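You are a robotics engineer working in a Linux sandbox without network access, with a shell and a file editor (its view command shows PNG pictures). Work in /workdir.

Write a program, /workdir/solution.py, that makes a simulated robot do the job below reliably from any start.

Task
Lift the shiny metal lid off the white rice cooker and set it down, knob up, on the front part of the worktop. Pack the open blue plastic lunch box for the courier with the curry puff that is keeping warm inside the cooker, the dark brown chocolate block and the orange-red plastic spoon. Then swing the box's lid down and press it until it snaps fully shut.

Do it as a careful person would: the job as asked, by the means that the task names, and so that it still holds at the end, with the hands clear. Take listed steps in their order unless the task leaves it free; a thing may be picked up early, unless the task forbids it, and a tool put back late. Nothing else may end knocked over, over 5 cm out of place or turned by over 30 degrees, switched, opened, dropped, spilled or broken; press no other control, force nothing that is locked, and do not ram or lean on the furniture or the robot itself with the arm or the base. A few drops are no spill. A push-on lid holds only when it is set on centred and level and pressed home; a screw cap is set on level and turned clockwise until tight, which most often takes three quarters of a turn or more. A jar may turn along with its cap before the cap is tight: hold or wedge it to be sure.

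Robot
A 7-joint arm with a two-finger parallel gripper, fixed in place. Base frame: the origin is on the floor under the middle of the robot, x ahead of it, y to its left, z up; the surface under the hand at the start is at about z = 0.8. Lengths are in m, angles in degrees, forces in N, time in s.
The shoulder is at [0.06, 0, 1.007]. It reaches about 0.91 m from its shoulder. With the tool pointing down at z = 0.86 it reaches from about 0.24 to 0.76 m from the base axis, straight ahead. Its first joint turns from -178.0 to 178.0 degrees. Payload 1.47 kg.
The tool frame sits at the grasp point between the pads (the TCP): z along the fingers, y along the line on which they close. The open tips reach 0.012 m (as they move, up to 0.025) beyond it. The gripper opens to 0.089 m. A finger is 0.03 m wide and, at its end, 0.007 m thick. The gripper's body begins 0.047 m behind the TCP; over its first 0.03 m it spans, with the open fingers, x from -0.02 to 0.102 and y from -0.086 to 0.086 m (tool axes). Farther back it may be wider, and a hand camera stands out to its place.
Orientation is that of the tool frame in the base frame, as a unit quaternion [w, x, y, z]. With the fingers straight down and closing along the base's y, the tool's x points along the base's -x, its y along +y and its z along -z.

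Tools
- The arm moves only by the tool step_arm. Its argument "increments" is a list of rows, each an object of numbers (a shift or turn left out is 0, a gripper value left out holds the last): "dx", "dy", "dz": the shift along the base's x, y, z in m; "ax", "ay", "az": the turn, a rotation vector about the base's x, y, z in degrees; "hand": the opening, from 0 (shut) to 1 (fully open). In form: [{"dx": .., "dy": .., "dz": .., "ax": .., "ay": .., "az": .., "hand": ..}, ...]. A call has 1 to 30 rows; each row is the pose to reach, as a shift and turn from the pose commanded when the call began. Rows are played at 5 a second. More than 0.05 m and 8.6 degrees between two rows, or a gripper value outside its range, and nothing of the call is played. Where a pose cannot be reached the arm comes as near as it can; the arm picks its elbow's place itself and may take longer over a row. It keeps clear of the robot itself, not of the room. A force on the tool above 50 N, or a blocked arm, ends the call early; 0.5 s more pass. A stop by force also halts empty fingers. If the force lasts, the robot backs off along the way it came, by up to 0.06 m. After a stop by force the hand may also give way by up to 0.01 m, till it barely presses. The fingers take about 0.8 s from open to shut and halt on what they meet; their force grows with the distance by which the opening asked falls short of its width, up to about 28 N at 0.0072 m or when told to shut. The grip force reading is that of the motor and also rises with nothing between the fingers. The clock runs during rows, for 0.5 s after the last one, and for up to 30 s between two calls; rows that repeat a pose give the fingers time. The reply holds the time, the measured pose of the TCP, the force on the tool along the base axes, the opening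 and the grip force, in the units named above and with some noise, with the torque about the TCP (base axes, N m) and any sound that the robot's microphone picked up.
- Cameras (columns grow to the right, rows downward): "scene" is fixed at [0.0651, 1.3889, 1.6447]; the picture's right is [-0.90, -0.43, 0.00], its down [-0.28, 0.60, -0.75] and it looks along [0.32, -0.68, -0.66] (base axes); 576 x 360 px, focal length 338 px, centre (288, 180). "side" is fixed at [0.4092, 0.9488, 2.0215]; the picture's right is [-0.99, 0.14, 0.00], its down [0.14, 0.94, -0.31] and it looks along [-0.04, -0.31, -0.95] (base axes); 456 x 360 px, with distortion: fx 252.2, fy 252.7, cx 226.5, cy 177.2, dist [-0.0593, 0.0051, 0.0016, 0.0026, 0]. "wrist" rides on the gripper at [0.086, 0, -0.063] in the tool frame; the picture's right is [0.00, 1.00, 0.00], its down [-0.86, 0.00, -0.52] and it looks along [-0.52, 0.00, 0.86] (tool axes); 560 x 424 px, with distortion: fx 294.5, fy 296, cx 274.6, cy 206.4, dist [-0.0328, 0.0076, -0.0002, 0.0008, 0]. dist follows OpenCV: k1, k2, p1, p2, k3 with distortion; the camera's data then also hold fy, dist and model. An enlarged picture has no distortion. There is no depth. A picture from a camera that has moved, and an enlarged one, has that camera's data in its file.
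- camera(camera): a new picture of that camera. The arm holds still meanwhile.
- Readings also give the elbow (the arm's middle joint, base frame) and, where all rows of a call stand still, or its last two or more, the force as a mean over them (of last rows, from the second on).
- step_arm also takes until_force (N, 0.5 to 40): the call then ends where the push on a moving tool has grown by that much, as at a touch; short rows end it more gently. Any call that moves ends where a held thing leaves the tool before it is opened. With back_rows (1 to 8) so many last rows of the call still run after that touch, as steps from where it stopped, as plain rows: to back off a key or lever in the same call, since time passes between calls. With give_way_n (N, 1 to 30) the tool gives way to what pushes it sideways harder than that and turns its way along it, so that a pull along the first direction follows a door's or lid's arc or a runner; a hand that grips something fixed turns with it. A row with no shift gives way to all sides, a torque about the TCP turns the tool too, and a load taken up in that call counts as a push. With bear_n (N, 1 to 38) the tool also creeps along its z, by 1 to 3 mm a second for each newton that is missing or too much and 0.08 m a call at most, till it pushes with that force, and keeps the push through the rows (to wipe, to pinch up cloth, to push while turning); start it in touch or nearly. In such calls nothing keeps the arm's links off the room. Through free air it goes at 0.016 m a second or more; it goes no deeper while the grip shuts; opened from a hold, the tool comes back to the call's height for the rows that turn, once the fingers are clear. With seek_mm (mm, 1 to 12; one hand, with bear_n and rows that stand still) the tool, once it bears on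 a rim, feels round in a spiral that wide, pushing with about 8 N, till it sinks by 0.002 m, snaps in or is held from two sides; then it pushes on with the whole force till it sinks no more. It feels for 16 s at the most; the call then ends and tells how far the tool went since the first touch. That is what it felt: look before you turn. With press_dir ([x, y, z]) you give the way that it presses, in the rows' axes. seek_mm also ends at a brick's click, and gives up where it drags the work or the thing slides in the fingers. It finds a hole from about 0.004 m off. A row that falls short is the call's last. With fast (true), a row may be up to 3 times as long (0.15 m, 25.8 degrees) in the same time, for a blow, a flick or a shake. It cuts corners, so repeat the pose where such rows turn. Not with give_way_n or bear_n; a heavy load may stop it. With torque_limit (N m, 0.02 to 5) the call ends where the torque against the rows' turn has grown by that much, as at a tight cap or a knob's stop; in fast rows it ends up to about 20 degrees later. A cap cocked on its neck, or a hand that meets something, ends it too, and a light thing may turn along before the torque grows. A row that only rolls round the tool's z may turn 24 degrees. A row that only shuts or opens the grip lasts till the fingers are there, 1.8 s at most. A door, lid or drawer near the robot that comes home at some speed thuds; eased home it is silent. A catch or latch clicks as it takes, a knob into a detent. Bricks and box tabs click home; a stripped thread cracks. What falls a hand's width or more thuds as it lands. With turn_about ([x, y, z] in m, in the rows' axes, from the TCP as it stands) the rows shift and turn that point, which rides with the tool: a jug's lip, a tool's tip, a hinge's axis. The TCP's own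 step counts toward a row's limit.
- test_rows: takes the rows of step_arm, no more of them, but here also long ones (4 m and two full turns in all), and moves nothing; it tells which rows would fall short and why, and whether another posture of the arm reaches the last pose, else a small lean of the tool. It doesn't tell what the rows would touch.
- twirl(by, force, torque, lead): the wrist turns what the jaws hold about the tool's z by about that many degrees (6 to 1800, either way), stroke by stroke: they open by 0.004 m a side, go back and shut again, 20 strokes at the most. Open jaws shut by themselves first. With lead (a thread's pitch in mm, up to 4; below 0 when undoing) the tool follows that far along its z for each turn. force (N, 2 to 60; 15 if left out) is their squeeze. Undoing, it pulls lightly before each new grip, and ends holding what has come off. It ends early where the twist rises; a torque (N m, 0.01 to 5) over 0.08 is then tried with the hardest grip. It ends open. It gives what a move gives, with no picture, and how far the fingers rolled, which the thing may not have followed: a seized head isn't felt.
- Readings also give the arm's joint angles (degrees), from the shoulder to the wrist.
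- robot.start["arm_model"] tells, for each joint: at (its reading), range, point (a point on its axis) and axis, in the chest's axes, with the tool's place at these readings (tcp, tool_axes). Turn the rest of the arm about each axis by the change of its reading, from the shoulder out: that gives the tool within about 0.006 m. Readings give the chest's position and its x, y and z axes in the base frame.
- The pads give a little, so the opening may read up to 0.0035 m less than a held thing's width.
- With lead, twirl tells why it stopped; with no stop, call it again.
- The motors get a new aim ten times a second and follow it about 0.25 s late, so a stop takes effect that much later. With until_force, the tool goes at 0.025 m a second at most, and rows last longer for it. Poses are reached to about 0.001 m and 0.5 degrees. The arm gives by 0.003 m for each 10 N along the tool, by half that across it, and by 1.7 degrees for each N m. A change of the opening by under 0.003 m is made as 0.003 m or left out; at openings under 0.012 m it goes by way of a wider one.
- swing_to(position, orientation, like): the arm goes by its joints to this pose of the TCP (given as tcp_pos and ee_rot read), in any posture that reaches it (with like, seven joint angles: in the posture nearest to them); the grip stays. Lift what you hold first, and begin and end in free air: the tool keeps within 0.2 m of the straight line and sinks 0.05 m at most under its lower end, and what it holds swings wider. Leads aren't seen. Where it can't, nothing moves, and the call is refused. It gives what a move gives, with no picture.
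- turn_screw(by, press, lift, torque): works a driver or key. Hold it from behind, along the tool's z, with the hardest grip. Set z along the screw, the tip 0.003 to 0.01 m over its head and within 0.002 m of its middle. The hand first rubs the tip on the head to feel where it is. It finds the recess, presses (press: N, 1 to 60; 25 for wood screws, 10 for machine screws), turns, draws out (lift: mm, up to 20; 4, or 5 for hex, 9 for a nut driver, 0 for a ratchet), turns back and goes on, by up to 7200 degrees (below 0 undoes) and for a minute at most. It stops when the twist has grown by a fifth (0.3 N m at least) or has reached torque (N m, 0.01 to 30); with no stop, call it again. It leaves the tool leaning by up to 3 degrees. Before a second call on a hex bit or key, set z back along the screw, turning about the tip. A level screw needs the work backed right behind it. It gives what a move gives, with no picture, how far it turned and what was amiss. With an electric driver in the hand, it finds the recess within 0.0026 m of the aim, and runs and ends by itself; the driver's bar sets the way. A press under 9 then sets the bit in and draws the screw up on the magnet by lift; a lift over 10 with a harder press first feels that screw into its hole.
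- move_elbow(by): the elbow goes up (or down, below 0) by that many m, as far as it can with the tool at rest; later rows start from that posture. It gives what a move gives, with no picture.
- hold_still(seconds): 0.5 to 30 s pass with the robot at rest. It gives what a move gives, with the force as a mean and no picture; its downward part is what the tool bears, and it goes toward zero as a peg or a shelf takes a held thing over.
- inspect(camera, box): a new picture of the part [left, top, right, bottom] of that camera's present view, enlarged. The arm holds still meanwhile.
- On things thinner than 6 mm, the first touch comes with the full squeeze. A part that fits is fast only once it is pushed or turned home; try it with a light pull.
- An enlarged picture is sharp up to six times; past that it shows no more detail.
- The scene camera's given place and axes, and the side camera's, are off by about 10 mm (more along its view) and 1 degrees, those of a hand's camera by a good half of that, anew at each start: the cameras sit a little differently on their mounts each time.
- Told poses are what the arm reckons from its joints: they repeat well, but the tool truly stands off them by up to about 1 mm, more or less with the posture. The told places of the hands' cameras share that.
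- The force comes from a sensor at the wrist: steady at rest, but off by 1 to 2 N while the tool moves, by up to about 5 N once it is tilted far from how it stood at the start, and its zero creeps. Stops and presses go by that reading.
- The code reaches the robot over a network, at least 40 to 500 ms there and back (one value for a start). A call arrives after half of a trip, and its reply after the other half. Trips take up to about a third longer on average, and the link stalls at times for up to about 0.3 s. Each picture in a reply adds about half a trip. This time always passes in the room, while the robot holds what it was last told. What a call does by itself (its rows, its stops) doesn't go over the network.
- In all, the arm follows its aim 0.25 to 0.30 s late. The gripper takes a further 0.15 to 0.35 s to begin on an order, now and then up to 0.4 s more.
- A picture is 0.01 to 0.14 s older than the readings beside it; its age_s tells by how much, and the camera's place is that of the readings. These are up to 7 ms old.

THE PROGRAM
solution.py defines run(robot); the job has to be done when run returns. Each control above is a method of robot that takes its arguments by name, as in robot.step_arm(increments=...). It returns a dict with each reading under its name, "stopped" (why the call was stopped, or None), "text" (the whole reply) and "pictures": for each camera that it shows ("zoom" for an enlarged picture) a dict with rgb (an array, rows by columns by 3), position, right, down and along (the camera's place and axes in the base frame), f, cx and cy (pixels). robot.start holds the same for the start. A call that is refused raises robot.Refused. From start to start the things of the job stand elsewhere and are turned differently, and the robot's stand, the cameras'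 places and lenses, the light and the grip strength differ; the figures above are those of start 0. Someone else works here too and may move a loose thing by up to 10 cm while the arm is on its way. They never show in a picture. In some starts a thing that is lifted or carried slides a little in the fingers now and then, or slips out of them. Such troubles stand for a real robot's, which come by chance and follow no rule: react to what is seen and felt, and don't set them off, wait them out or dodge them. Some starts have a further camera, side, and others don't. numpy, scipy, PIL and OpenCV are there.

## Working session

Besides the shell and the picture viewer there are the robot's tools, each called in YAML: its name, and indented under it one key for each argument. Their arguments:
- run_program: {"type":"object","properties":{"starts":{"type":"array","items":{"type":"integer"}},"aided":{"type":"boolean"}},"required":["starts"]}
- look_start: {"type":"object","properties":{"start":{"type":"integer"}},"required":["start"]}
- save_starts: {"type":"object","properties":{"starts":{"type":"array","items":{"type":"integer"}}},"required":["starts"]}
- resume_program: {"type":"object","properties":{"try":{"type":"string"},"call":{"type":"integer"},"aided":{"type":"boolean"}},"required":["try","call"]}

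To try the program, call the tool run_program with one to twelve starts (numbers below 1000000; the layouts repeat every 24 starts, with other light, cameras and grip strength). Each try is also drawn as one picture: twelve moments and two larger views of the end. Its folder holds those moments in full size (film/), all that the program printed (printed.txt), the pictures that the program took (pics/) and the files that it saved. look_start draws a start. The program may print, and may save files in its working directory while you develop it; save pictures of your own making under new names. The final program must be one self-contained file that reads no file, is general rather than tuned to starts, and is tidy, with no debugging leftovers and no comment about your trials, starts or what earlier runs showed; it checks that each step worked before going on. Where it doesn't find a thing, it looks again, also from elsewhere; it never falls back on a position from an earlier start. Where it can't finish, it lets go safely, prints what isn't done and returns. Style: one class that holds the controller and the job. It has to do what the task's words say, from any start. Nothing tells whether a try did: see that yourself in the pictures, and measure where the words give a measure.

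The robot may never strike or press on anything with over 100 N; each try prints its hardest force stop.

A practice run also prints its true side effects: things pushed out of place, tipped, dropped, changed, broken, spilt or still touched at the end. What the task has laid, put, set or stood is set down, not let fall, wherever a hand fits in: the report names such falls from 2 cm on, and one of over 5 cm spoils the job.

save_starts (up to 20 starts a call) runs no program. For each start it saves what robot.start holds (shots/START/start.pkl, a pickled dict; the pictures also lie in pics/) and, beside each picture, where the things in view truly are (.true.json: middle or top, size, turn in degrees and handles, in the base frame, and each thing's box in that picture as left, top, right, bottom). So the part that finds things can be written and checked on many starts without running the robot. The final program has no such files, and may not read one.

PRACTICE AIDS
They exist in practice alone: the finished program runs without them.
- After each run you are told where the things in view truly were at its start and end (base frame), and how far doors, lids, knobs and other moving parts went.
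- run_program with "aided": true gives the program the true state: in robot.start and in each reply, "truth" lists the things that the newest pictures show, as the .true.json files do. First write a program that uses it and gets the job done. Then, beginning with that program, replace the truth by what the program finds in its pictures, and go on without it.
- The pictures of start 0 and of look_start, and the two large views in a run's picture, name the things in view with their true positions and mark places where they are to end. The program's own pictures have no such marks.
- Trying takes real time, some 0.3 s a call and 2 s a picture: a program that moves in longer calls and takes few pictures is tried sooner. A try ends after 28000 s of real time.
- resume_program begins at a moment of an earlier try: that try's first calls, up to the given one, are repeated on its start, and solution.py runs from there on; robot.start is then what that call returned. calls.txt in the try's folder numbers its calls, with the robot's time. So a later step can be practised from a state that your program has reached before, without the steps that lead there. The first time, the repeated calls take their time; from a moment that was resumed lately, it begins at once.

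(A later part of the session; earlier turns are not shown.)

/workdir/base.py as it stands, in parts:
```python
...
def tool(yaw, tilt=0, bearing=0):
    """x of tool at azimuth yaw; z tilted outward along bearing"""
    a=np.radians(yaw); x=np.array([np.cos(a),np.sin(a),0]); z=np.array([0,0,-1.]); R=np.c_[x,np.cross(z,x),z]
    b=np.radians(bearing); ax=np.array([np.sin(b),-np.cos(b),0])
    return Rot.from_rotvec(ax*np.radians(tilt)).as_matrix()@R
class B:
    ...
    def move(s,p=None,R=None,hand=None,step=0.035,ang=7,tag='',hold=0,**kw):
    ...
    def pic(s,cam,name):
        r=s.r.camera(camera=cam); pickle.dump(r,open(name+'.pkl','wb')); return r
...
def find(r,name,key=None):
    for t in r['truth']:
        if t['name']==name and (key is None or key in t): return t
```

View /workdir/v/a.png

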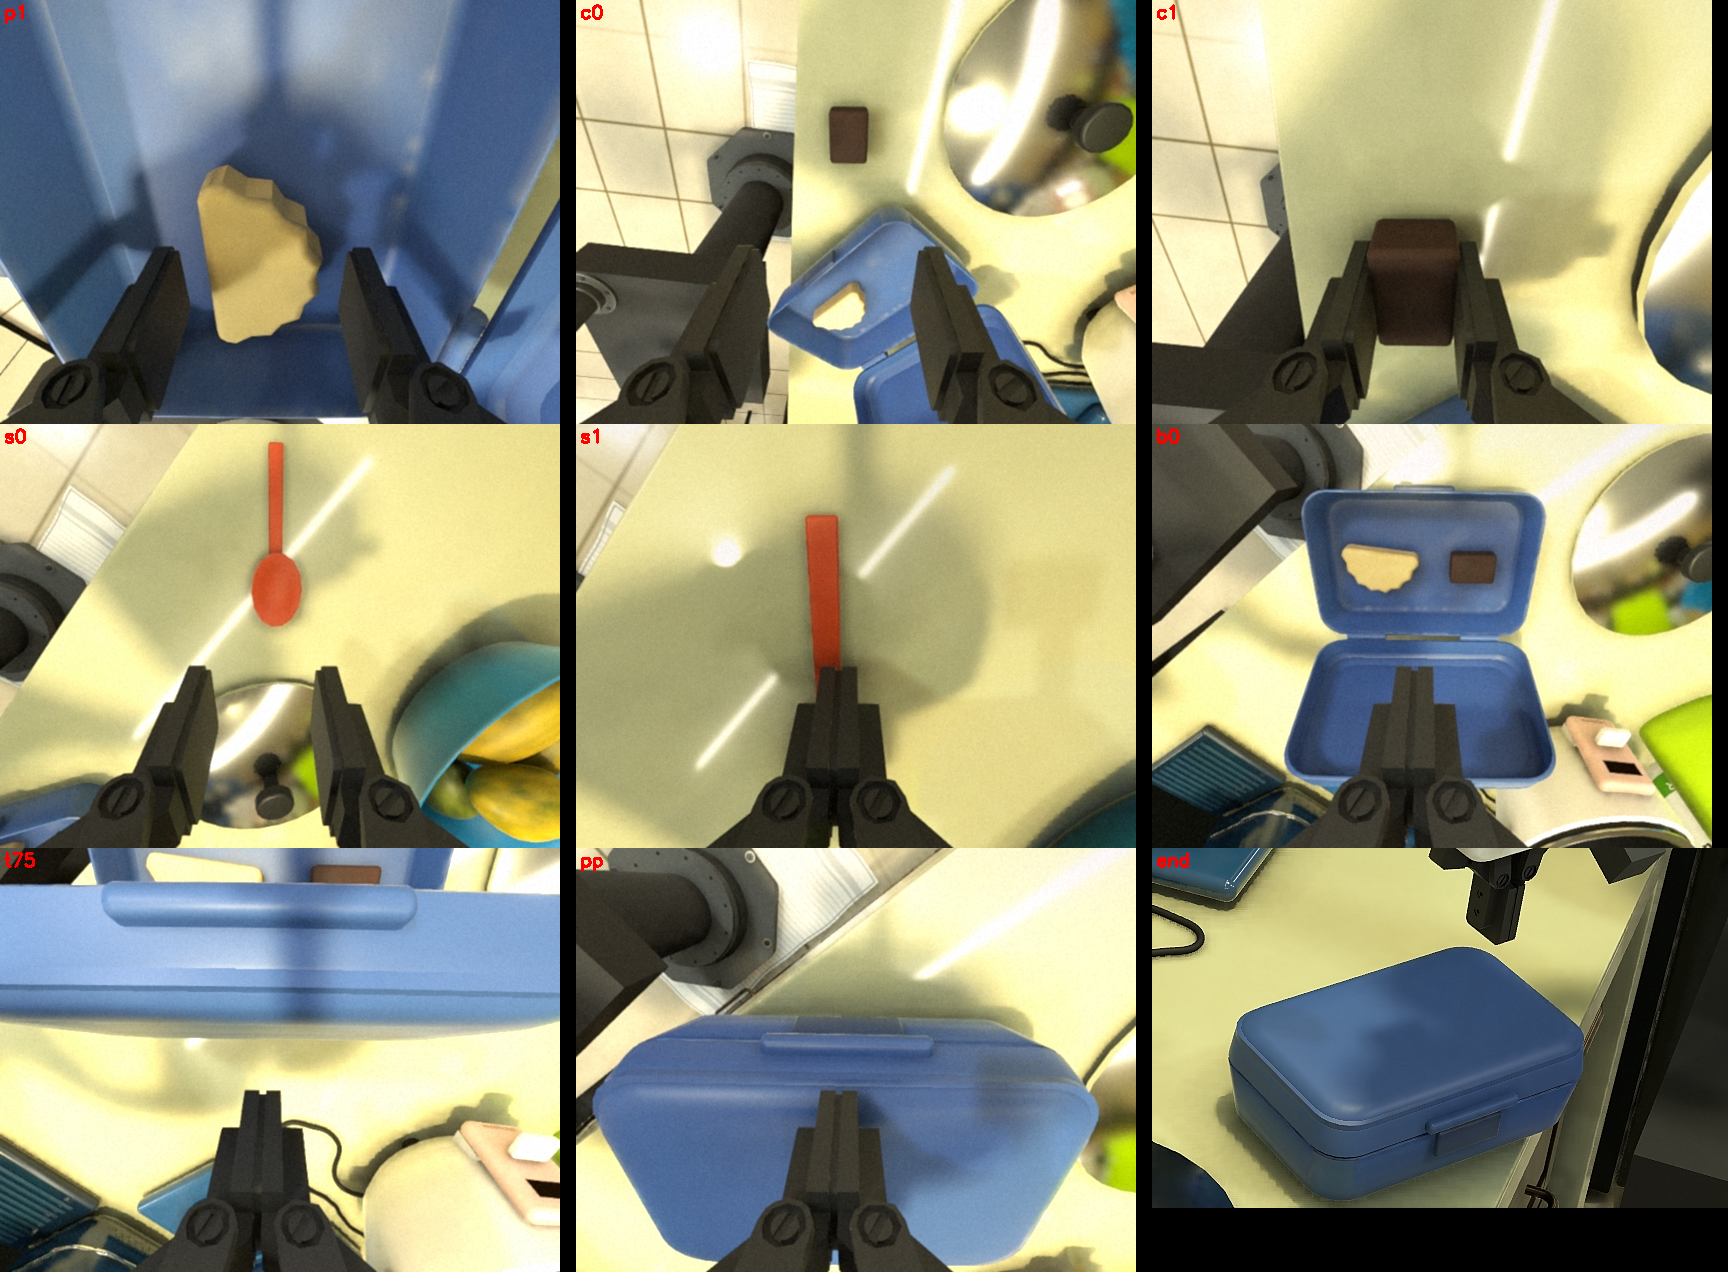

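```bash
cd /workdir; grep -n " 89.2 s\| 89.3 s" runs/010_start0/calls.txt; cat > solution.py <<'E'
exec(open('/workdir/base.py').read())
def run(robot):
    b=B(robot); b.log=lambda r,tag='':setattr(b,'last',r)
    def sp():
        t=find(b.pic('wrist','s'),'soup spoon'); return t
    for off,roll,gap,w0 in ((-.005,10,.0007,.026),(-.005,15,.0007,.026),(.039,10,.001,.05),(.039,15,.001,.05),(.005,20,.0007,.026)):
        t=sp(); a=np.radians(t['yaw']); e=np.array([np.cos(a),np.sin(a),0]); S=np.array(t['centre'])*[1,1,0]+e*off
        R=tool(t['yaw']+180,roll,t['yaw']+90); z=R[:,2]; T=S-z*.024*[1,1,0]
        b.move(T+[0,0,.86],R,hand=w0/.089)
        r=b.move(T+[0,0,.81],step=.004,until_force=2.5); zt=r['tcp_pos'][2]
        ww=.01 if off<.02 else .036
        dz=gap-(w0-ww)/2*np.sin(np.radians(roll))
        b.move(T+[0,0,zt+.002],hand=(ww+.008)/.089,hold=3)
        b.move(T+[0,0,zt+dz+.004*np.sin(np.radians(roll))],hold=1)
        r=b.move(hand=(ww-.004)/.089 if ww>.02 else 0,hold=3); print(off,roll,'touch',zt,r['tcp_pos'],r['grip_width'],r['grasp_force'],r['force'])
        p=b.p.copy()
        r=b.move(p+[0,0,.05],hold=2); print('   lifted',r['grip_width'],r['grasp_force'],sp())
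        b.pic('wrist','l%d_%d'%(off*1000,roll))
        b.move(p+[0,0,.003]); b.move(hand=w0/.089,hold=3); b.move(p+[0,0,.08])
E
```

```text
62:62 89.2 s step_arm
63:63 89.3 s camera
```

resume_program:
  try: "010_start0"
  call: 62
  aided: true

```text
start 0: the program ran to its end; ended at 165 s after 60 calls; force stops 0; side effects: none; picture: runs/011_start0/film.png
truly, at the start (base frame, m): rice cooker lid middle [0.69, 0.295, 0.982], turned -135.0 degrees; worktop top [0.4, 0.63, 0.8], turned 180.0 degrees; lunch box top [0.315, 0.314, 0.804], turned -126.0 degrees; chocolate block middle [0.273, 0.489, 0.81], turned -83.0 degrees; soup spoon middle [0.311, 0.701, 0.803], turned -48.0 degrees; lunch box lid middle [0.405, 0.248, 0.91], turned to 105.0 degrees (shut 0.0, open 105.0); lunch box middle [0.315, 0.314, 0.821], turned -126.0 degrees; cook lever middle [0.598, 0.387, 0.871], turned to -0.0 degrees (shut 0.0, open 16.0); canister lid middle [0.735, 0.49, 1.045], turned 180.0 degrees; mixer whisk middle [0.547, 0.05, 1.078], turned to -0.0 degrees (shut 0.0, open 360.0); rice cooker pot middle [0.69, 0.295, 0.899], turned -135.0 degrees; rice cooker middle [0.687, 0.298, 0.875], turned -135.0 degrees
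truly, at the end (base frame, m): rice cooker lid middle [0.45, 0.531, 0.828], turned -118.0 degrees; worktop top [0.4, 0.63, 0.8], turned 180.0 degrees; curry puff middle [0.293, 0.278, 0.815], turned -127.0 degrees; lunch box top [0.315, 0.314, 0.804], turned -126.0 degrees; chocolate block middle [0.348, 0.351, 0.814], turned -126.0 degrees; soup spoon middle [0.316, 0.705, 0.803], turned -51.0 degrees; lunch box lid middle [0.405, 0.248, 0.91], turned to 105.0 degrees (shut 0.0, open 105.0); mango middle [0.587, 0.729, 0.842], turned -92.0 degrees; mango middle [0.62, 0.677, 0.888], turned -160.0 degrees; blue basin middle [0.625, 0.705, 0.849], turned 180.0 degrees; mango middle [0.629, 0.634, 0.837], turned 165.0 degrees; mango middle [0.661, 0.738, 0.842], turned -83.0 degrees; lunch box middle [0.315, 0.314, 0.821], turned -126.0 degrees; cook lever middle [0.598, 0.387, 0.871], turned to -0.0 degrees (shut 0.0, open 16.0)
truly, parts that move: lunch box lid turns from 0 (shut) to 105 (open) degrees: 105 at the start, 105 to 105 on the way, 105 at the end; cook lever turns from 0 (shut) to 16 (open) degrees: -0 at the start, -0 to -0 on the way, -0 at the end; mixer whisk turns from 0 (shut) to 360 (open) degrees: -0 at the start, -0 to -0 on the way, -0 at the end; pot cupboard right door turns from 0 (shut) to 92 (open) degrees: 0 at the start, 0 to 0 on the way, 0 at the end; pot cupboard left door turns from 0 (shut) to 92 (open) degrees: 0 at the start, 0 to 0 on the way, 0 at the end
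-0.005 10 touch 0.8286 [0.3042, 0.7021, 0.8285] 0.0 22.3 [-0.1, -0.1, 0.5]
   lifted 0.0 23.1 {'name': 'soup spoon', 'centre': [0.314, 0.704, 0.803], 'size': [0.13, 0.036, 0.007], 'yaw': -51.0, 'tilt': 0, 'foot_top_z': [0.8, 0.807]}
-0.005 15 touch 0.8296 [0.306, 0.704, 0.8304] 0.0 22.6 [-0.1, -0.3, 0.2]
   lifted 0.0 22.3 {'name': 'soup spoon', 'centre': [0.314, 0.704, 0.803], 'size': [0.13, 0.036, 0.007], 'yaw': -51.0, 'tilt': 0, 'foot_top_z': [0.8, 0.807]}
0.039 10 touch 0.8283 [0.3343, 0.6708, 0.8304] 0.0319 0.1 [-0.2, -0.3, 0.3]
   lifted 0.0319 0.1 {'name': 'soup spoon', 'centre': [0.314, 0.704, 0.803], 'size': [0.13, 0.036, 0.007], 'yaw': -51.0, 'tilt': 0, 'foot_top_z': [0.8, 0.807]}
0.039 15 touch 0.8303 [0.3345, 0.6698, 0.8315] 0.0319 0.1 [-0.2, -0.2, 0.3]
   lifted 0.0319 0.1 {'name': 'soup spoon', 'centre': [0.316, 0.705, 0.803], 'size': [0.13, 0.036, 0.007], 'yaw': -51.0, 'tilt': 0, 'foot_top_z': [0.8, 0.807]}
0.005 20 touch 0.8371 [0.3129, 0.6962, 0.8361] 0.0 22.4 [-0.3, -0.2, 0.2]
   lifted 0.0 22.0 {'name': 'soup spoon', 'centre': [0.316, 0.705, 0.803], 'size': [0.13, 0.036, 0.007], 'yaw': -51.0, 'tilt': 0, 'foot_top_z': [0.8, 0.807]}
```

```bash
cd /workdir; cat > solution.py <<'E'
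exec(open('/workdir/base.py').read())
def run(robot):
    b=B(robot); b.log=lambda r,tag='':setattr(b,'last',r)
    def sp():
        t=find(b.pic('wrist','s'),'soup spoon'); return t
    first=True
    for off,pitch,roll,gap in ((0,25,0,.0005),(0,0,0,.001),(0,0,0,.002),(0,0,0,.003),(0,0,4,.0005),(0,0,7,0),(0,35,0,.0005),(0,15,5,0),(0,0,10,-.001)):
        t=sp(); a=np.radians(t['yaw']); e=np.array([np.cos(a),np.sin(a),0]); S=np.array(t['centre'])*[1,1,0]+e*off
        R=Rot.from_rotvec(e*np.radians(roll)).as_matrix()@tool(t['yaw']+180,pitch,t['yaw']+180); z=R[:,2]; T=S-z*.024*[1,1,0]
        w0=.022
        b.move(T+[0,0,.86],R,hand=w0/.089)
        r=b.move(T+[0,0,.81],step=.004,until_force=2.5); zt=r['tcp_pos'][2]
        dz=gap-(w0-.01)/2*np.sin(np.radians(roll))
        b.move(T+[0,0,zt+dz],hold=1)
        r=b.move(hand=0,hold=3); print(off,pitch,roll,gap,'touch',zt,r['tcp_pos'],r['grip_width'],r['grasp_force'],r['force'])
        p=b.p.copy()
        r=b.move(p+[0,0,.05],hold=2); t=sp(); print('   lifted',r['grip_width'],r['grasp_force'],t['centre'],t['tilt'])
        b.pic('wrist','l%d_%d'%(pitch,roll))
        if first and r['grip_width']>.003:
            p+=[-.02,-.07,0]; b.move(p+[0,0,.05]); first=False
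        b.move(p+[0,0,.003]); b.move(hand=w0/.089,hold=3); b.move(p+[0,0,.08])
E
```

```text
(no output)
```

resume_program:
  try: "010_start0"
  call: 62
  aided: true

```text
start 0: the program ran to its end; ended at 207 s after 100 calls; force stops 0; side effects: none; picture: runs/012_start0/film.png
truly, at the start (base frame, m): rice cooker lid middle [0.69, 0.295, 0.982], turned -135.0 degrees; worktop top [0.4, 0.63, 0.8], turned 180.0 degrees; lunch box top [0.315, 0.314, 0.804], turned -126.0 degrees; chocolate block middle [0.273, 0.489, 0.81], turned -83.0 degrees; soup spoon middle [0.311, 0.701, 0.803], turned -48.0 degrees; lunch box lid middle [0.405, 0.248, 0.91], turned to 105.0 degrees (shut 0.0, open 105.0); lunch box middle [0.315, 0.314, 0.821], turned -126.0 degrees; cook lever middle [0.598, 0.387, 0.871], turned to -0.0 degrees (shut 0.0, open 16.0); canister lid middle [0.735, 0.49, 1.045], turned 180.0 degrees; mixer whisk middle [0.547, 0.05, 1.078], turned to -0.0 degrees (shut 0.0, open 360.0); rice cooker pot middle [0.69, 0.295, 0.899], turned -135.0 degrees; rice cooker middle [0.687, 0.298, 0.875], turned -135.0 degrees
truly, at the end (base frame, m): rice cooker lid middle [0.45, 0.531, 0.828], turned -118.0 degrees; worktop top [0.4, 0.63, 0.8], turned 180.0 degrees; curry puff middle [0.293, 0.278, 0.815], turned -127.0 degrees; lunch box top [0.315, 0.314, 0.804], turned -126.0 degrees; chocolate block middle [0.348, 0.351, 0.814], turned -126.0 degrees; soup spoon middle [0.282, 0.629, 0.803], turned -48.0 degrees; lunch box lid middle [0.405, 0.248, 0.91], turned to 105.0 degrees (shut 0.0, open 105.0); lunch box middle [0.315, 0.314, 0.821], turned -126.0 degrees; mango middle [0.587, 0.729, 0.842], turned -92.0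 degrees; mango middle [0.62, 0.677, 0.888], turned -160.0 degrees; mango middle [0.629, 0.634, 0.837], turned 165.0 degrees; blue basin middle [0.625, 0.705, 0.849], turned 180.0 degrees; cook lever middle [0.598, 0.387, 0.871], turned to -0.0 degrees (shut 0.0, open 16.0); mango middle [0.661, 0.738, 0.842], turned -83.0 degrees
truly, parts that move: lunch box lid turns from 0 (shut) to 105 (open) degrees: 105 at the start, 105 to 105 on the way, 105 at the end; cook lever turns from 0 (shut) to 16 (open) degrees: -0 at the start, -0 to -0 on the way, -0 at the end; mixer whisk turns from 0 (shut) to 360 (open) degrees: -0 at the start, -0 to -0 on the way, -0 at the end; pot cupboard left door turns from 0 (shut) to 92 (open) degrees: 0 at the start, 0 to 0 on the way, 0 at the end
0 25 0 0.0005 touch 0.8297 [0.3178, 0.6939, 0.8297] 0.0099 28.2 [0.0, -0.2, 0.4]
   lifted 0.0099 27.5 [0.311, 0.7, 0.854] 0
0 0 0 0.001 touch 0.8259 [0.2898, 0.6297, 0.8266] 0.0099 27.7 [0.1, -0.1, 0.2]
   lifted 0.0099 27.9 [0.29, 0.629, 0.853] 0
0 0 0 0.002 touch 0.8257 [0.2889, 0.629, 0.8287] 0.0 22.2 [-0.5, -0.8, 3.0]
   lifted 0.0 21.8 [0.288, 0.628, 0.803] 0
0 0 0 0.003 touch 0.8255 [0.2878, 0.6281, 0.8289] 0.0 22.7 [0.0, 0.0, 0.5]
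   lifted 0.0 22.7 [0.288, 0.628, 0.803] 0
0 0 4 0.0005 touch 0.8267 [0.287, 0.6271, 0.8269] 0.0099 27.8 [-0.1, -0.3, 0.7]
   lifted 0.0099 27.8 [0.287, 0.627, 0.854] 1
0 0 7 0 touch 0.8276 [0.2862, 0.6256, 0.8283] 0.0 21.9 [-0.6, -0.2, 3.9]
   lifted 0.0 22.6 [0.29, 0.629, 0.803] 0
0 35 0 0.0005 touch 0.8296 [0.2989, 0.6185, 0.8307] 0.0099 27.5 [-0.2, -0.1, 0.5]
   lifted 0.0 22.7 [0.287, 0.631, 0.803] 0
0 15 5 0 touch 0.83 [0.2839, 0.6193, 0.8293] 0.0099 27.9 [-0.1, -0.4, 0.7]
   lifted 0.0099 27.9 [0.281, 0.625, 0.854] 0
0 0 10 -0.001 touch 0.835 [0.2774, 0.6223, 0.8332] 0.0 22.5 [-0.4, -0.4, 0.3]
   lifted 0.0 22.9 [0.282, 0.629, 0.803] 0
```

```bash
mkdir -p /workdir/src; cd /workdir
cat > src/a_geo.py <<'E'
"""Take the lid off the rice cooker, pack the lunch box and snap it shut."""
from types import SimpleNamespace

import cv2
import numpy as np
from scipy import ndimage
from scipy.optimize import differential_evolution, least_squares
from scipy.spatial.transform import Rotation

# Sizes are in metres, angles in radians unless they go through DEG.
DEG = np.pi / 180
UP = np.array([0.0, 0.0, 1.0])
TABLE = 0.8
FULL_OPENING = 0.089
TRAVEL_HEIGHT = TABLE + 0.25

POT_RADIUS, POT_FLOOR, POT_RIM = 0.09, TABLE + 0.042, TABLE + 0.16
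COOKER_RADIUS = 0.125
LID_RADIUS, LID_HEIGHT, LID_SEAT = 0.101, 0.056, TABLE + 0.154
KNOB_RADIUS, KNOB_GRIP_HEIGHT = 0.0185, 0.057

BOX_HALF = np.array([0.105, 0.069])
BOX_FLOOR, BOX_RIM = TABLE + 0.004, TABLE + 0.043
HINGE = np.array([0.0, 0.071, TABLE + 0.044])
FLAP_DEPTH, FLAP_OPEN = 0.031, 105 * DEG

SIZES = {"curry puff": np.array([0.076, 0.042, 0.022]),
         "chocolate": np.array([0.045, 0.032, 0.02]),
         "spoon": np.array([0.13, 0.036, 0.007])}
HANDLE_WIDTH, BOWL_LENGTH = 0.01, 0.052


# ---------------------------------------------------------------- geometry

def norm(v):
    return np.linalg.norm(v, axis=-1)


def unit(v):
    return v / np.maximum(norm(v), 1e-9)[..., None]


def dot(a, b):
    return np.sum(a * b, axis=-1)


def vec(x, y, z):
    return np.stack(np.broadcast_arrays(x, y, z), axis=-1).astype(float)


def heading(angle):
    return vec(np.cos(angle), np.sin(angle), 0)


def azimuth(v):
    return np.arctan2(v[..., 1], v[..., 0])


def flat(v):
    return v * [1, 1, 0]


def wrap(angle):
    return (angle + np.pi) % (2 * np.pi) - np.pi


def turn(rotation_vector):
    v = np.asarray(rotation_vector, float)
    return Rotation.from_rotvec(v.reshape(-1, 3)).as_matrix().reshape(v.shape + (3,))


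def spin(angle):
    return turn(vec(0, 0, angle))


def apply(rotation, v):
    return np.einsum("...ij,...j->...i", rotation, v)


def attitude(yaw, pitch=0.0, roll=0.0):
    """Tool axes, fingers down, camera toward yaw. Pitch lifts the camera, roll one finger."""
    return (spin(yaw) @ turn(vec(roll, 0, 0)) @ turn(vec(0, -np.asarray(pitch), 0))
            @ np.diag([1.0, -1.0, -1.0]))


def lean_and_yaw(rotation):
    """Split tool axes into a lean from upright (a rotation vector) and a yaw."""
    axis = np.cross(-UP, rotation[:, 2])
    lean = unit(axis) * np.arctan2(norm(axis), -rotation[2, 2])
    return lean, azimuth(turn(-lean) @ rotation[:, 0])


def excess(value, limit):
    return np.maximum(value - limit, 0)


def prism_distance(points, half, bottom, top, radius=0.0):
    """Signed distance to an upright prism on a rounded rectangle around the origin."""
    q = np.abs(points[..., :2]) - half + radius
    side = norm(np.maximum(q, 0)) + np.minimum(q.max(axis=-1), 0) - radius
    height = np.maximum(bottom - points[..., 2], points[..., 2] - top)
    return (np.hypot(np.maximum(side, 0), np.maximum(height, 0))
            + np.minimum(np.maximum(side, height), 0))


def cylinder_distance(points, radius, bottom, top):
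    return prism_distance(points, radius, bottom, top, radius)


def into(thing, points):
    """Base-frame points in the frame of a thing that has a place and a yaw."""
    return (points - flat(thing.at)) @ spin(thing.yaw)


def out_of(thing, points):
    return np.asarray(points) @ spin(thing.yaw).T + flat(thing.at)


def flap_axes(angle):
    """Axes of the box's lid in the box's frame; they are the box's own when it is shut."""
    return turn([-angle, 0, 0])


def ring(radius, z, count=48):
    return heading(np.arange(count) * 2 * np.pi / count) * radius + UP * z


def rounded_rectangle(half, radius, z):
    angles = (np.arange(4)[:, None] + np.linspace(0, 1, 6)).ravel() * np.pi / 2
    signs = np.repeat([[1, 1], [-1, 1], [-1, -1], [1, -1]], 6, axis=0)
    centres = signs * (np.asarray(half) - radius)
    return vec(centres[:, 0], centres[:, 1], z) + heading(angles) * radius


def tip_reach(opening):
    """How far the fingertips stand beyond the TCP at this opening."""
    return np.sqrt(0.055 ** 2 - (opening / 2 - 0.009) ** 2) - 0.03


def hand_points(opening):
    """Points on the edges of the fingers, knuckles, body and camera, in tool axes."""
    y, tip = opening / 2, tip_reach(opening)
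    swing = np.arcsin((y - 0.009) / 0.055) + 27 * DEG
    knuckle = (0.007, 0.035 + 0.056 * np.sin(swing), 0.056 * np.cos(swing) - 0.091)
    both_sides = [
        [(0.016, y, tip - 0.04), (0.016, y, tip), (0.0, y, tip)],
        [(0.016, y + 0.007, tip - 0.04), (0.016, y + 0.007, tip)],
        [(0.009, y + 0.0135, tip - 0.009), (0.009, y + 0.0135, tip - 0.038),
         (0.009, y + 0.02, tip - 0.046), knuckle],
        [(0.029, 0.0, -0.047), (0.029, 0.03, -0.047), (0.038, 0.01, -0.15), (0.038, 0.01, -0.2)],
        [(0.018, 0.052, -0.047), (0.018, 0.047, -0.15), (0.018, 0.034, -0.2)]]
    one_side = [
        [(0.036, 0.005, -0.122), (0.0745, 0.013, -0.077), (0.0975, 0.013, -0.065),
         (0.1095, 0.013, -0.085), (0.0875, 0.013, -0.098)],
        [(-0.034, 0.018, -0.083), (-0.056, 0.018, -0.083), (-0.056, 0.018, -0.12)]]
    points = []
    for line in both_sides + one_side:
        mirrors = [(sx, sy, 1) for sx in ((1, -1) if line in both_sides else (1,)) for sy in (1, -1)]
        for a, b in zip(np.array(line), np.array(line[1:])):
            run = np.linspace(a, b, int(norm(b - a) / 0.016) + 2)
            points += [run * mirror for mirror in mirrors]
    return np.unique(np.round(np.vstack(points), 4), axis=0)


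def lowest_tip(rotation, opening):
    """How far the lowest fingertip corner lies below the TCP."""
    down = -rotation[..., 2, :]
    return (0.016 * np.abs(down[..., 0]) + (opening / 2 + 0.007) * np.abs(down[..., 1])
            + tip_reach(opening) * down[..., 2])


def search(cost, bounds, rounds=45):
    """Minimise a cost that takes one array of candidates per bounded variable."""
    found = differential_evolution(lambda x: cost(*x), bounds, maxiter=rounds, popsize=12, tol=0,
                                   seed=0, polish=False, vectorized=True, updating="deferred")
    return found.x, found.fun
E
cat > t_kin.py <<'E'
exec(open('src/a_geo.py').read())
import pickle,re,ast
st=pickle.load(open('shots/0/start.pkl','rb'))
m=st['arm_model'];P=np.array(m['point']);A=np.array(m['axis'])
S=P[1]+st['chest position'];up=norm(P[3]-P[1]);fo=norm(P[5]-P[3]);bend=np.arccos(unit(P[5]-P[3])@A[4]);L=(np.array(m['tcp'])-P[5])@A[6];off=norm(np.array(m['tcp'])-P[5]-L*A[6])
print(S,up,fo,bend/DEG,L,off,len(hand_points(.05)))
def posture(p,R):
    z=R[...,2];f=unit(flat(p-S))
    for _ in range(8):
        u=unit(f-dot(f,z)[...,None]*z);W=p-L*z-off*u-S;d=norm(W)
        el=np.arcsin(W[...,2]/d)-np.arccos(np.clip((d*d+fo*fo-up*up)/(2*d*fo),-1,1))-bend
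        f=unit(flat(W))*np.cos(el)[...,None]+UP*np.sin(el)[...,None]
    return d,np.arccos(dot(f,z))/DEG,np.arctan2(-dot(u,R[...,1]),dot(u,R[...,0]))/DEG
for r in ('004','008','010'):
  for l in open(f'runs/{r}_start0/printed.txt').readlines()[::4]:
    k=re.search(r"'tcp_pos': (\[.*?\]), 'ee_rot': (\[.*?\]).*'joint angles': (\[.*?\])",l)
    if k:
        p,q,j=map(ast.literal_eval,k.groups());print(np.round(posture(np.array(p),Rotation.from_quat(q[1:]+q[:1]).as_matrix()),3),j)
E
python3 t_kin.py
```

```text
[6.000e-02 1.000e-04 1.007e+00] 0.2976505669404982 0.35109095687585 12.773196768788415 0.24679532 0.076055775517215 202
[   0.575   59.331 -159.864] [33.1, 21.7, -7.0, 78.1, -4.3, 59.1, -161.5]
[   0.58    60.684 -159.213] [34.3, 22.2, -8.0, 76.5, -4.0, 60.4, -161.3]
[   0.507   30.036 -139.99 ] [54.8, 30.8, 0.5, 100.2, -19.2, 30.3, -139.6]
[   0.589   78.448 -161.188] [34.2, 19.8, -7.3, 72.3, -0.6, 78.6, -162.7]
[   0.562   75.902 -156.442] [37.8, 12.0, -5.5, 82.9, -3.0, 75.9, -157.2]
[ 0.591 64.17  28.579] [40.3, 36.5, -20.2, 71.7, 8.2, 64.5, 21.7]
[ 0.584 54.429 28.501] [39.7, 43.8, -20.4, 74.5, 11.5, 54.9, 19.6]
[ 0.591 64.27  28.604] [41.0, 36.7, -21.3, 71.5, 8.9, 64.6, 21.4]
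[ 0.608 74.515 28.126] [40.5, 34.3, -21.2, 63.7, 7.8, 74.7, 22.1]
[ 0.302 40.592 -3.825] [62.8, -8.7, -13.1, 148.0, -3.2, 40.7, -1.5]
[  0.47   50.68  -30.534] [71.0, 19.3, -5.0, 110.3, 2.3, 50.8, -32.1]
[  0.464  46.249 -30.505] [70.6, 22.3, -4.5, 111.9, 2.6, 46.3, -32.2]
[ 0.39  43.916 -3.581] [60.8, 6.9, -10.3, 129.4, 1.9, 43.9, -4.9]
[  0.599  61.67  -63.225] [65.3, 37.9, 5.5, 68.4, -3.6, 61.8, -61.4]
[  0.62   53.96  -61.617] [67.3, 56.6, 5.6, 57.3, -5.7, 54.2, -59.2]
[ 0.348 50.817 16.262] [78.2, -13.4, -15.9, 138.3, -18.9, 51.9, 19.8]
[ 0.415 70.609  8.947] [75.9, -19.2, -13.9, 123.6, -16.5, 71.8, 13.2]
[   0.414   63.164 -110.915] [86.5, -11.4, -50.3, 123.8, -9.6, 63.9, -103.0]
[   0.411   65.445 -105.984] [86.9, -14.6, -44.9, 124.5, -11.1, 66.4, -96.7]
[  0.401  64.956 -98.903] [88.2, -15.8, -39.4, 126.9, -10.8, 65.9, -89.8]
[  0.379  59.357 -91.264] [90.1, -13.9, -35.1, 131.8, -9.0, 60.0, -83.8]
[  0.358  51.169 -87.53 ] [91.1, -9.3, -33.8, 136.3, -6.4, 51.5, -82.4]
[  0.36   51.4   -85.352] [91.5, -8.9, -31.8, 136.0, -5.7, 51.7, -80.5]
[  0.359  50.935 -85.289] [91.2, -8.6, -31.5, 136.2, -5.6, 51.3, -80.6]
[  0.358  50.512 -85.235] [90.8, -8.2, -31.3, 136.4, -5.3, 50.7, -81.0]
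[  0.406  67.693 -85.054] [89.1, -15.4, -27.2, 125.7, -7.4, 68.2, -78.6]
```

```bash
cd /workdir; ls; cat src/a_geo.py
```

```text
base.py
g.py
lay.py
mont.py
pics
pk.py
runs
shots
solution.py
src
start0
t_kin.py
tab.py
v
"""Take the lid off the rice cooker, pack the lunch box and snap it shut."""
from types import SimpleNamespace

import cv2
import numpy as np
from scipy import ndimage
from scipy.optimize import differential_evolution, least_squares
from scipy.spatial.transform import Rotation

# Sizes are in metres, angles in radians unless they go through DEG.
DEG = np.pi / 180
UP = np.array([0.0, 0.0, 1.0])
TABLE = 0.8
FULL_OPENING = 0.089
TRAVEL_HEIGHT = TABLE + 0.25

POT_RADIUS, POT_FLOOR, POT_RIM = 0.09, TABLE + 0.042, TABLE + 0.16
COOKER_RADIUS = 0.125
LID_RADIUS, LID_HEIGHT, LID_SEAT = 0.101, 0.056, TABLE + 0.154
KNOB_RADIUS, KNOB_GRIP_HEIGHT = 0.0185, 0.057

BOX_HALF = np.array([0.105, 0.069])
BOX_FLOOR, BOX_RIM = TABLE + 0.004, TABLE + 0.043
HINGE = np.array([0.0, 0.071, TABLE + 0.044])
FLAP_DEPTH, FLAP_OPEN = 0.031, 105 * DEG

SIZES = {"curry puff": np.array([0.076, 0.042, 0.022]),
         "chocolate": np.array([0.045, 0.032, 0.02]),
         "spoon": np.array([0.13, 0.036, 0.007])}
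HANDLE_WIDTH, BOWL_LENGTH = 0.01, 0.052


# ---------------------------------------------------------------- geometry

def norm(v):
    return np.linalg.norm(v, axis=-1)


def unit(v):
    return v / np.maximum(norm(v), 1e-9)[..., None]


def dot(a, b):
    return np.sum(a * b, axis=-1)


def vec(x, y, z):
    return np.stack(np.broadcast_arrays(x, y, z), axis=-1).astype(float)


def heading(angle):
    return vec(np.cos(angle), np.sin(angle), 0)


def azimuth(v):
    return np.arctan2(v[..., 1], v[..., 0])


def flat(v):
    return v * [1, 1, 0]


def wrap(angle):
    return (angle + np.pi) % (2 * np.pi) - np.pi


def turn(rotation_vector):
    v = np.asarray(rotation_vector, float)
    return Rotation.from_rotvec(v.reshape(-1, 3)).as_matrix().reshape(v.shape + (3,))


def spin(angle):
    return turn(vec(0, 0, angle))


def apply(rotation, v):
    return np.einsum("...ij,...j->...i", rotation, v)


def attitude(yaw, pitch=0.0, roll=0.0):
    """Tool axes, fingers down, camera toward yaw. Pitch lifts the camera, roll one finger."""
    return (spin(yaw) @ turn(vec(roll, 0, 0)) @ turn(vec(0, -np.asarray(pitch), 0))
            @ np.diag([1.0, -1.0, -1.0]))


def lean_and_yaw(rotation):
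    """Split tool axes into a lean from upright (a rotation vector) and a yaw."""
    axis = np.cross(-UP, rotation[:, 2])
    lean = unit(axis) * np.arctan2(norm(axis), -rotation[2, 2])
    return lean, azimuth(turn(-lean) @ rotation[:, 0])


def excess(value, limit):
    return np.maximum(value - limit, 0)


def prism_distance(points, half, bottom, top, radius=0.0):
    """Signed distance to an upright prism on a rounded rectangle around the origin."""
    q = np.abs(points[..., :2]) - half + radius
    side = norm(np.maximum(q, 0)) + np.minimum(q.max(axis=-1), 0) - radius
    height = np.maximum(bottom - points[..., 2], points[..., 2] - top)
    return (np.hypot(np.maximum(side, 0), np.maximum(height, 0))
            + np.minimum(np.maximum(side, height), 0))


def cylinder_distance(points, radius, bottom, top):
    return prism_distance(points, radius, bottom, top, radius)


def into(thing, points):
    """Base-frame points in the frame of a thing that has a place and a yaw."""
    return (points - flat(thing.at)) @ spin(thing.yaw)


def out_of(thing, points):
    return np.asarray(points) @ spin(thing.yaw).T + flat(thing.at)


def flap_axes(angle):
    """Axes of the box's lid in the box's frame; they are the box's own when it is shut."""
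    return turn([-angle, 0, 0])


def ring(radius, z, count=48):
    return heading(np.arange(count) * 2 * np.pi / count) * radius + UP * z


def rounded_rectangle(half, radius, z):
    angles = (np.arange(4)[:, None] + np.linspace(0, 1, 6)).ravel() * np.pi / 2
    signs = np.repeat([[1, 1], [-1, 1], [-1, -1], [1, -1]], 6, axis=0)
    centres = signs * (np.asarray(half) - radius)
    return vec(centres[:, 0], centres[:, 1], z) + heading(angles) * radius


def tip_reach(opening):
    """How far the fingertips stand beyond the TCP at this opening."""
    return np.sqrt(0.055 ** 2 - (opening / 2 - 0.009) ** 2) - 0.03


def hand_points(opening):
    """Points on the edges of the fingers, knuckles, body and camera, in tool axes."""
    y, tip = opening / 2, tip_reach(opening)
    swing = np.arcsin((y - 0.009) / 0.055) + 27 * DEG
    knuckle = (0.007, 0.035 + 0.056 * np.sin(swing), 0.056 * np.cos(swing) - 0.091)
    both_sides = [
        [(0.016, y, tip - 0.04), (0.016, y, tip), (0.0, y, tip)],
        [(0.016, y + 0.007, tip - 0.04), (0.016, y + 0.007, tip)],
        [(0.009, y + 0.0135, tip - 0.009), (0.009, y + 0.0135, tip - 0.038),
         (0.009, y + 0.02, tip - 0.046), knuckle],
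        [(0.029, 0.0, -0.047), (0.029, 0.03, -0.047), (0.038, 0.01, -0.15), (0.038, 0.01, -0.2)],
        [(0.018, 0.052, -0.047), (0.018, 0.047, -0.15), (0.018, 0.034, -0.2)]]
    one_side = [
        [(0.036, 0.005, -0.122), (0.0745, 0.013, -0.077), (0.0975, 0.013, -0.065),
         (0.1095, 0.013, -0.085), (0.0875, 0.013, -0.098)],
        [(-0.034, 0.018, -0.083), (-0.056, 0.018, -0.083), (-0.056, 0.018, -0.12)]]
    points = []
    for line in both_sides + one_side:
        mirrors = [(sx, sy, 1) for sx in ((1, -1) if line in both_sides else (1,)) for sy in (1, -1)]
        for a, b in zip(np.array(line), np.array(line[1:])):
            run = np.linspace(a, b, int(norm(b - a) / 0.016) + 2)
            points += [run * mirror for mirror in mirrors]
    return np.unique(np.round(np.vstack(points), 4), axis=0)


def lowest_tip(rotation, opening):
    """How far the lowest fingertip corner lies below the TCP."""
    down = -rotation[..., 2, :]
    return (0.016 * np.abs(down[..., 0]) + (opening / 2 + 0.007) * np.abs(down[..., 1])
            + tip_reach(opening) * down[..., 2])


def search(cost, bounds, rounds=45):
    """Minimise a cost that takes one array of candidates per bounded variable."""
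    found = differential_evolution(lambda x: cost(*x), bounds, maxiter=rounds, popsize=12, tol=0,
                                   seed=0, polish=False, vectorized=True, updating="deferred")
    return found.x, found.fun
```

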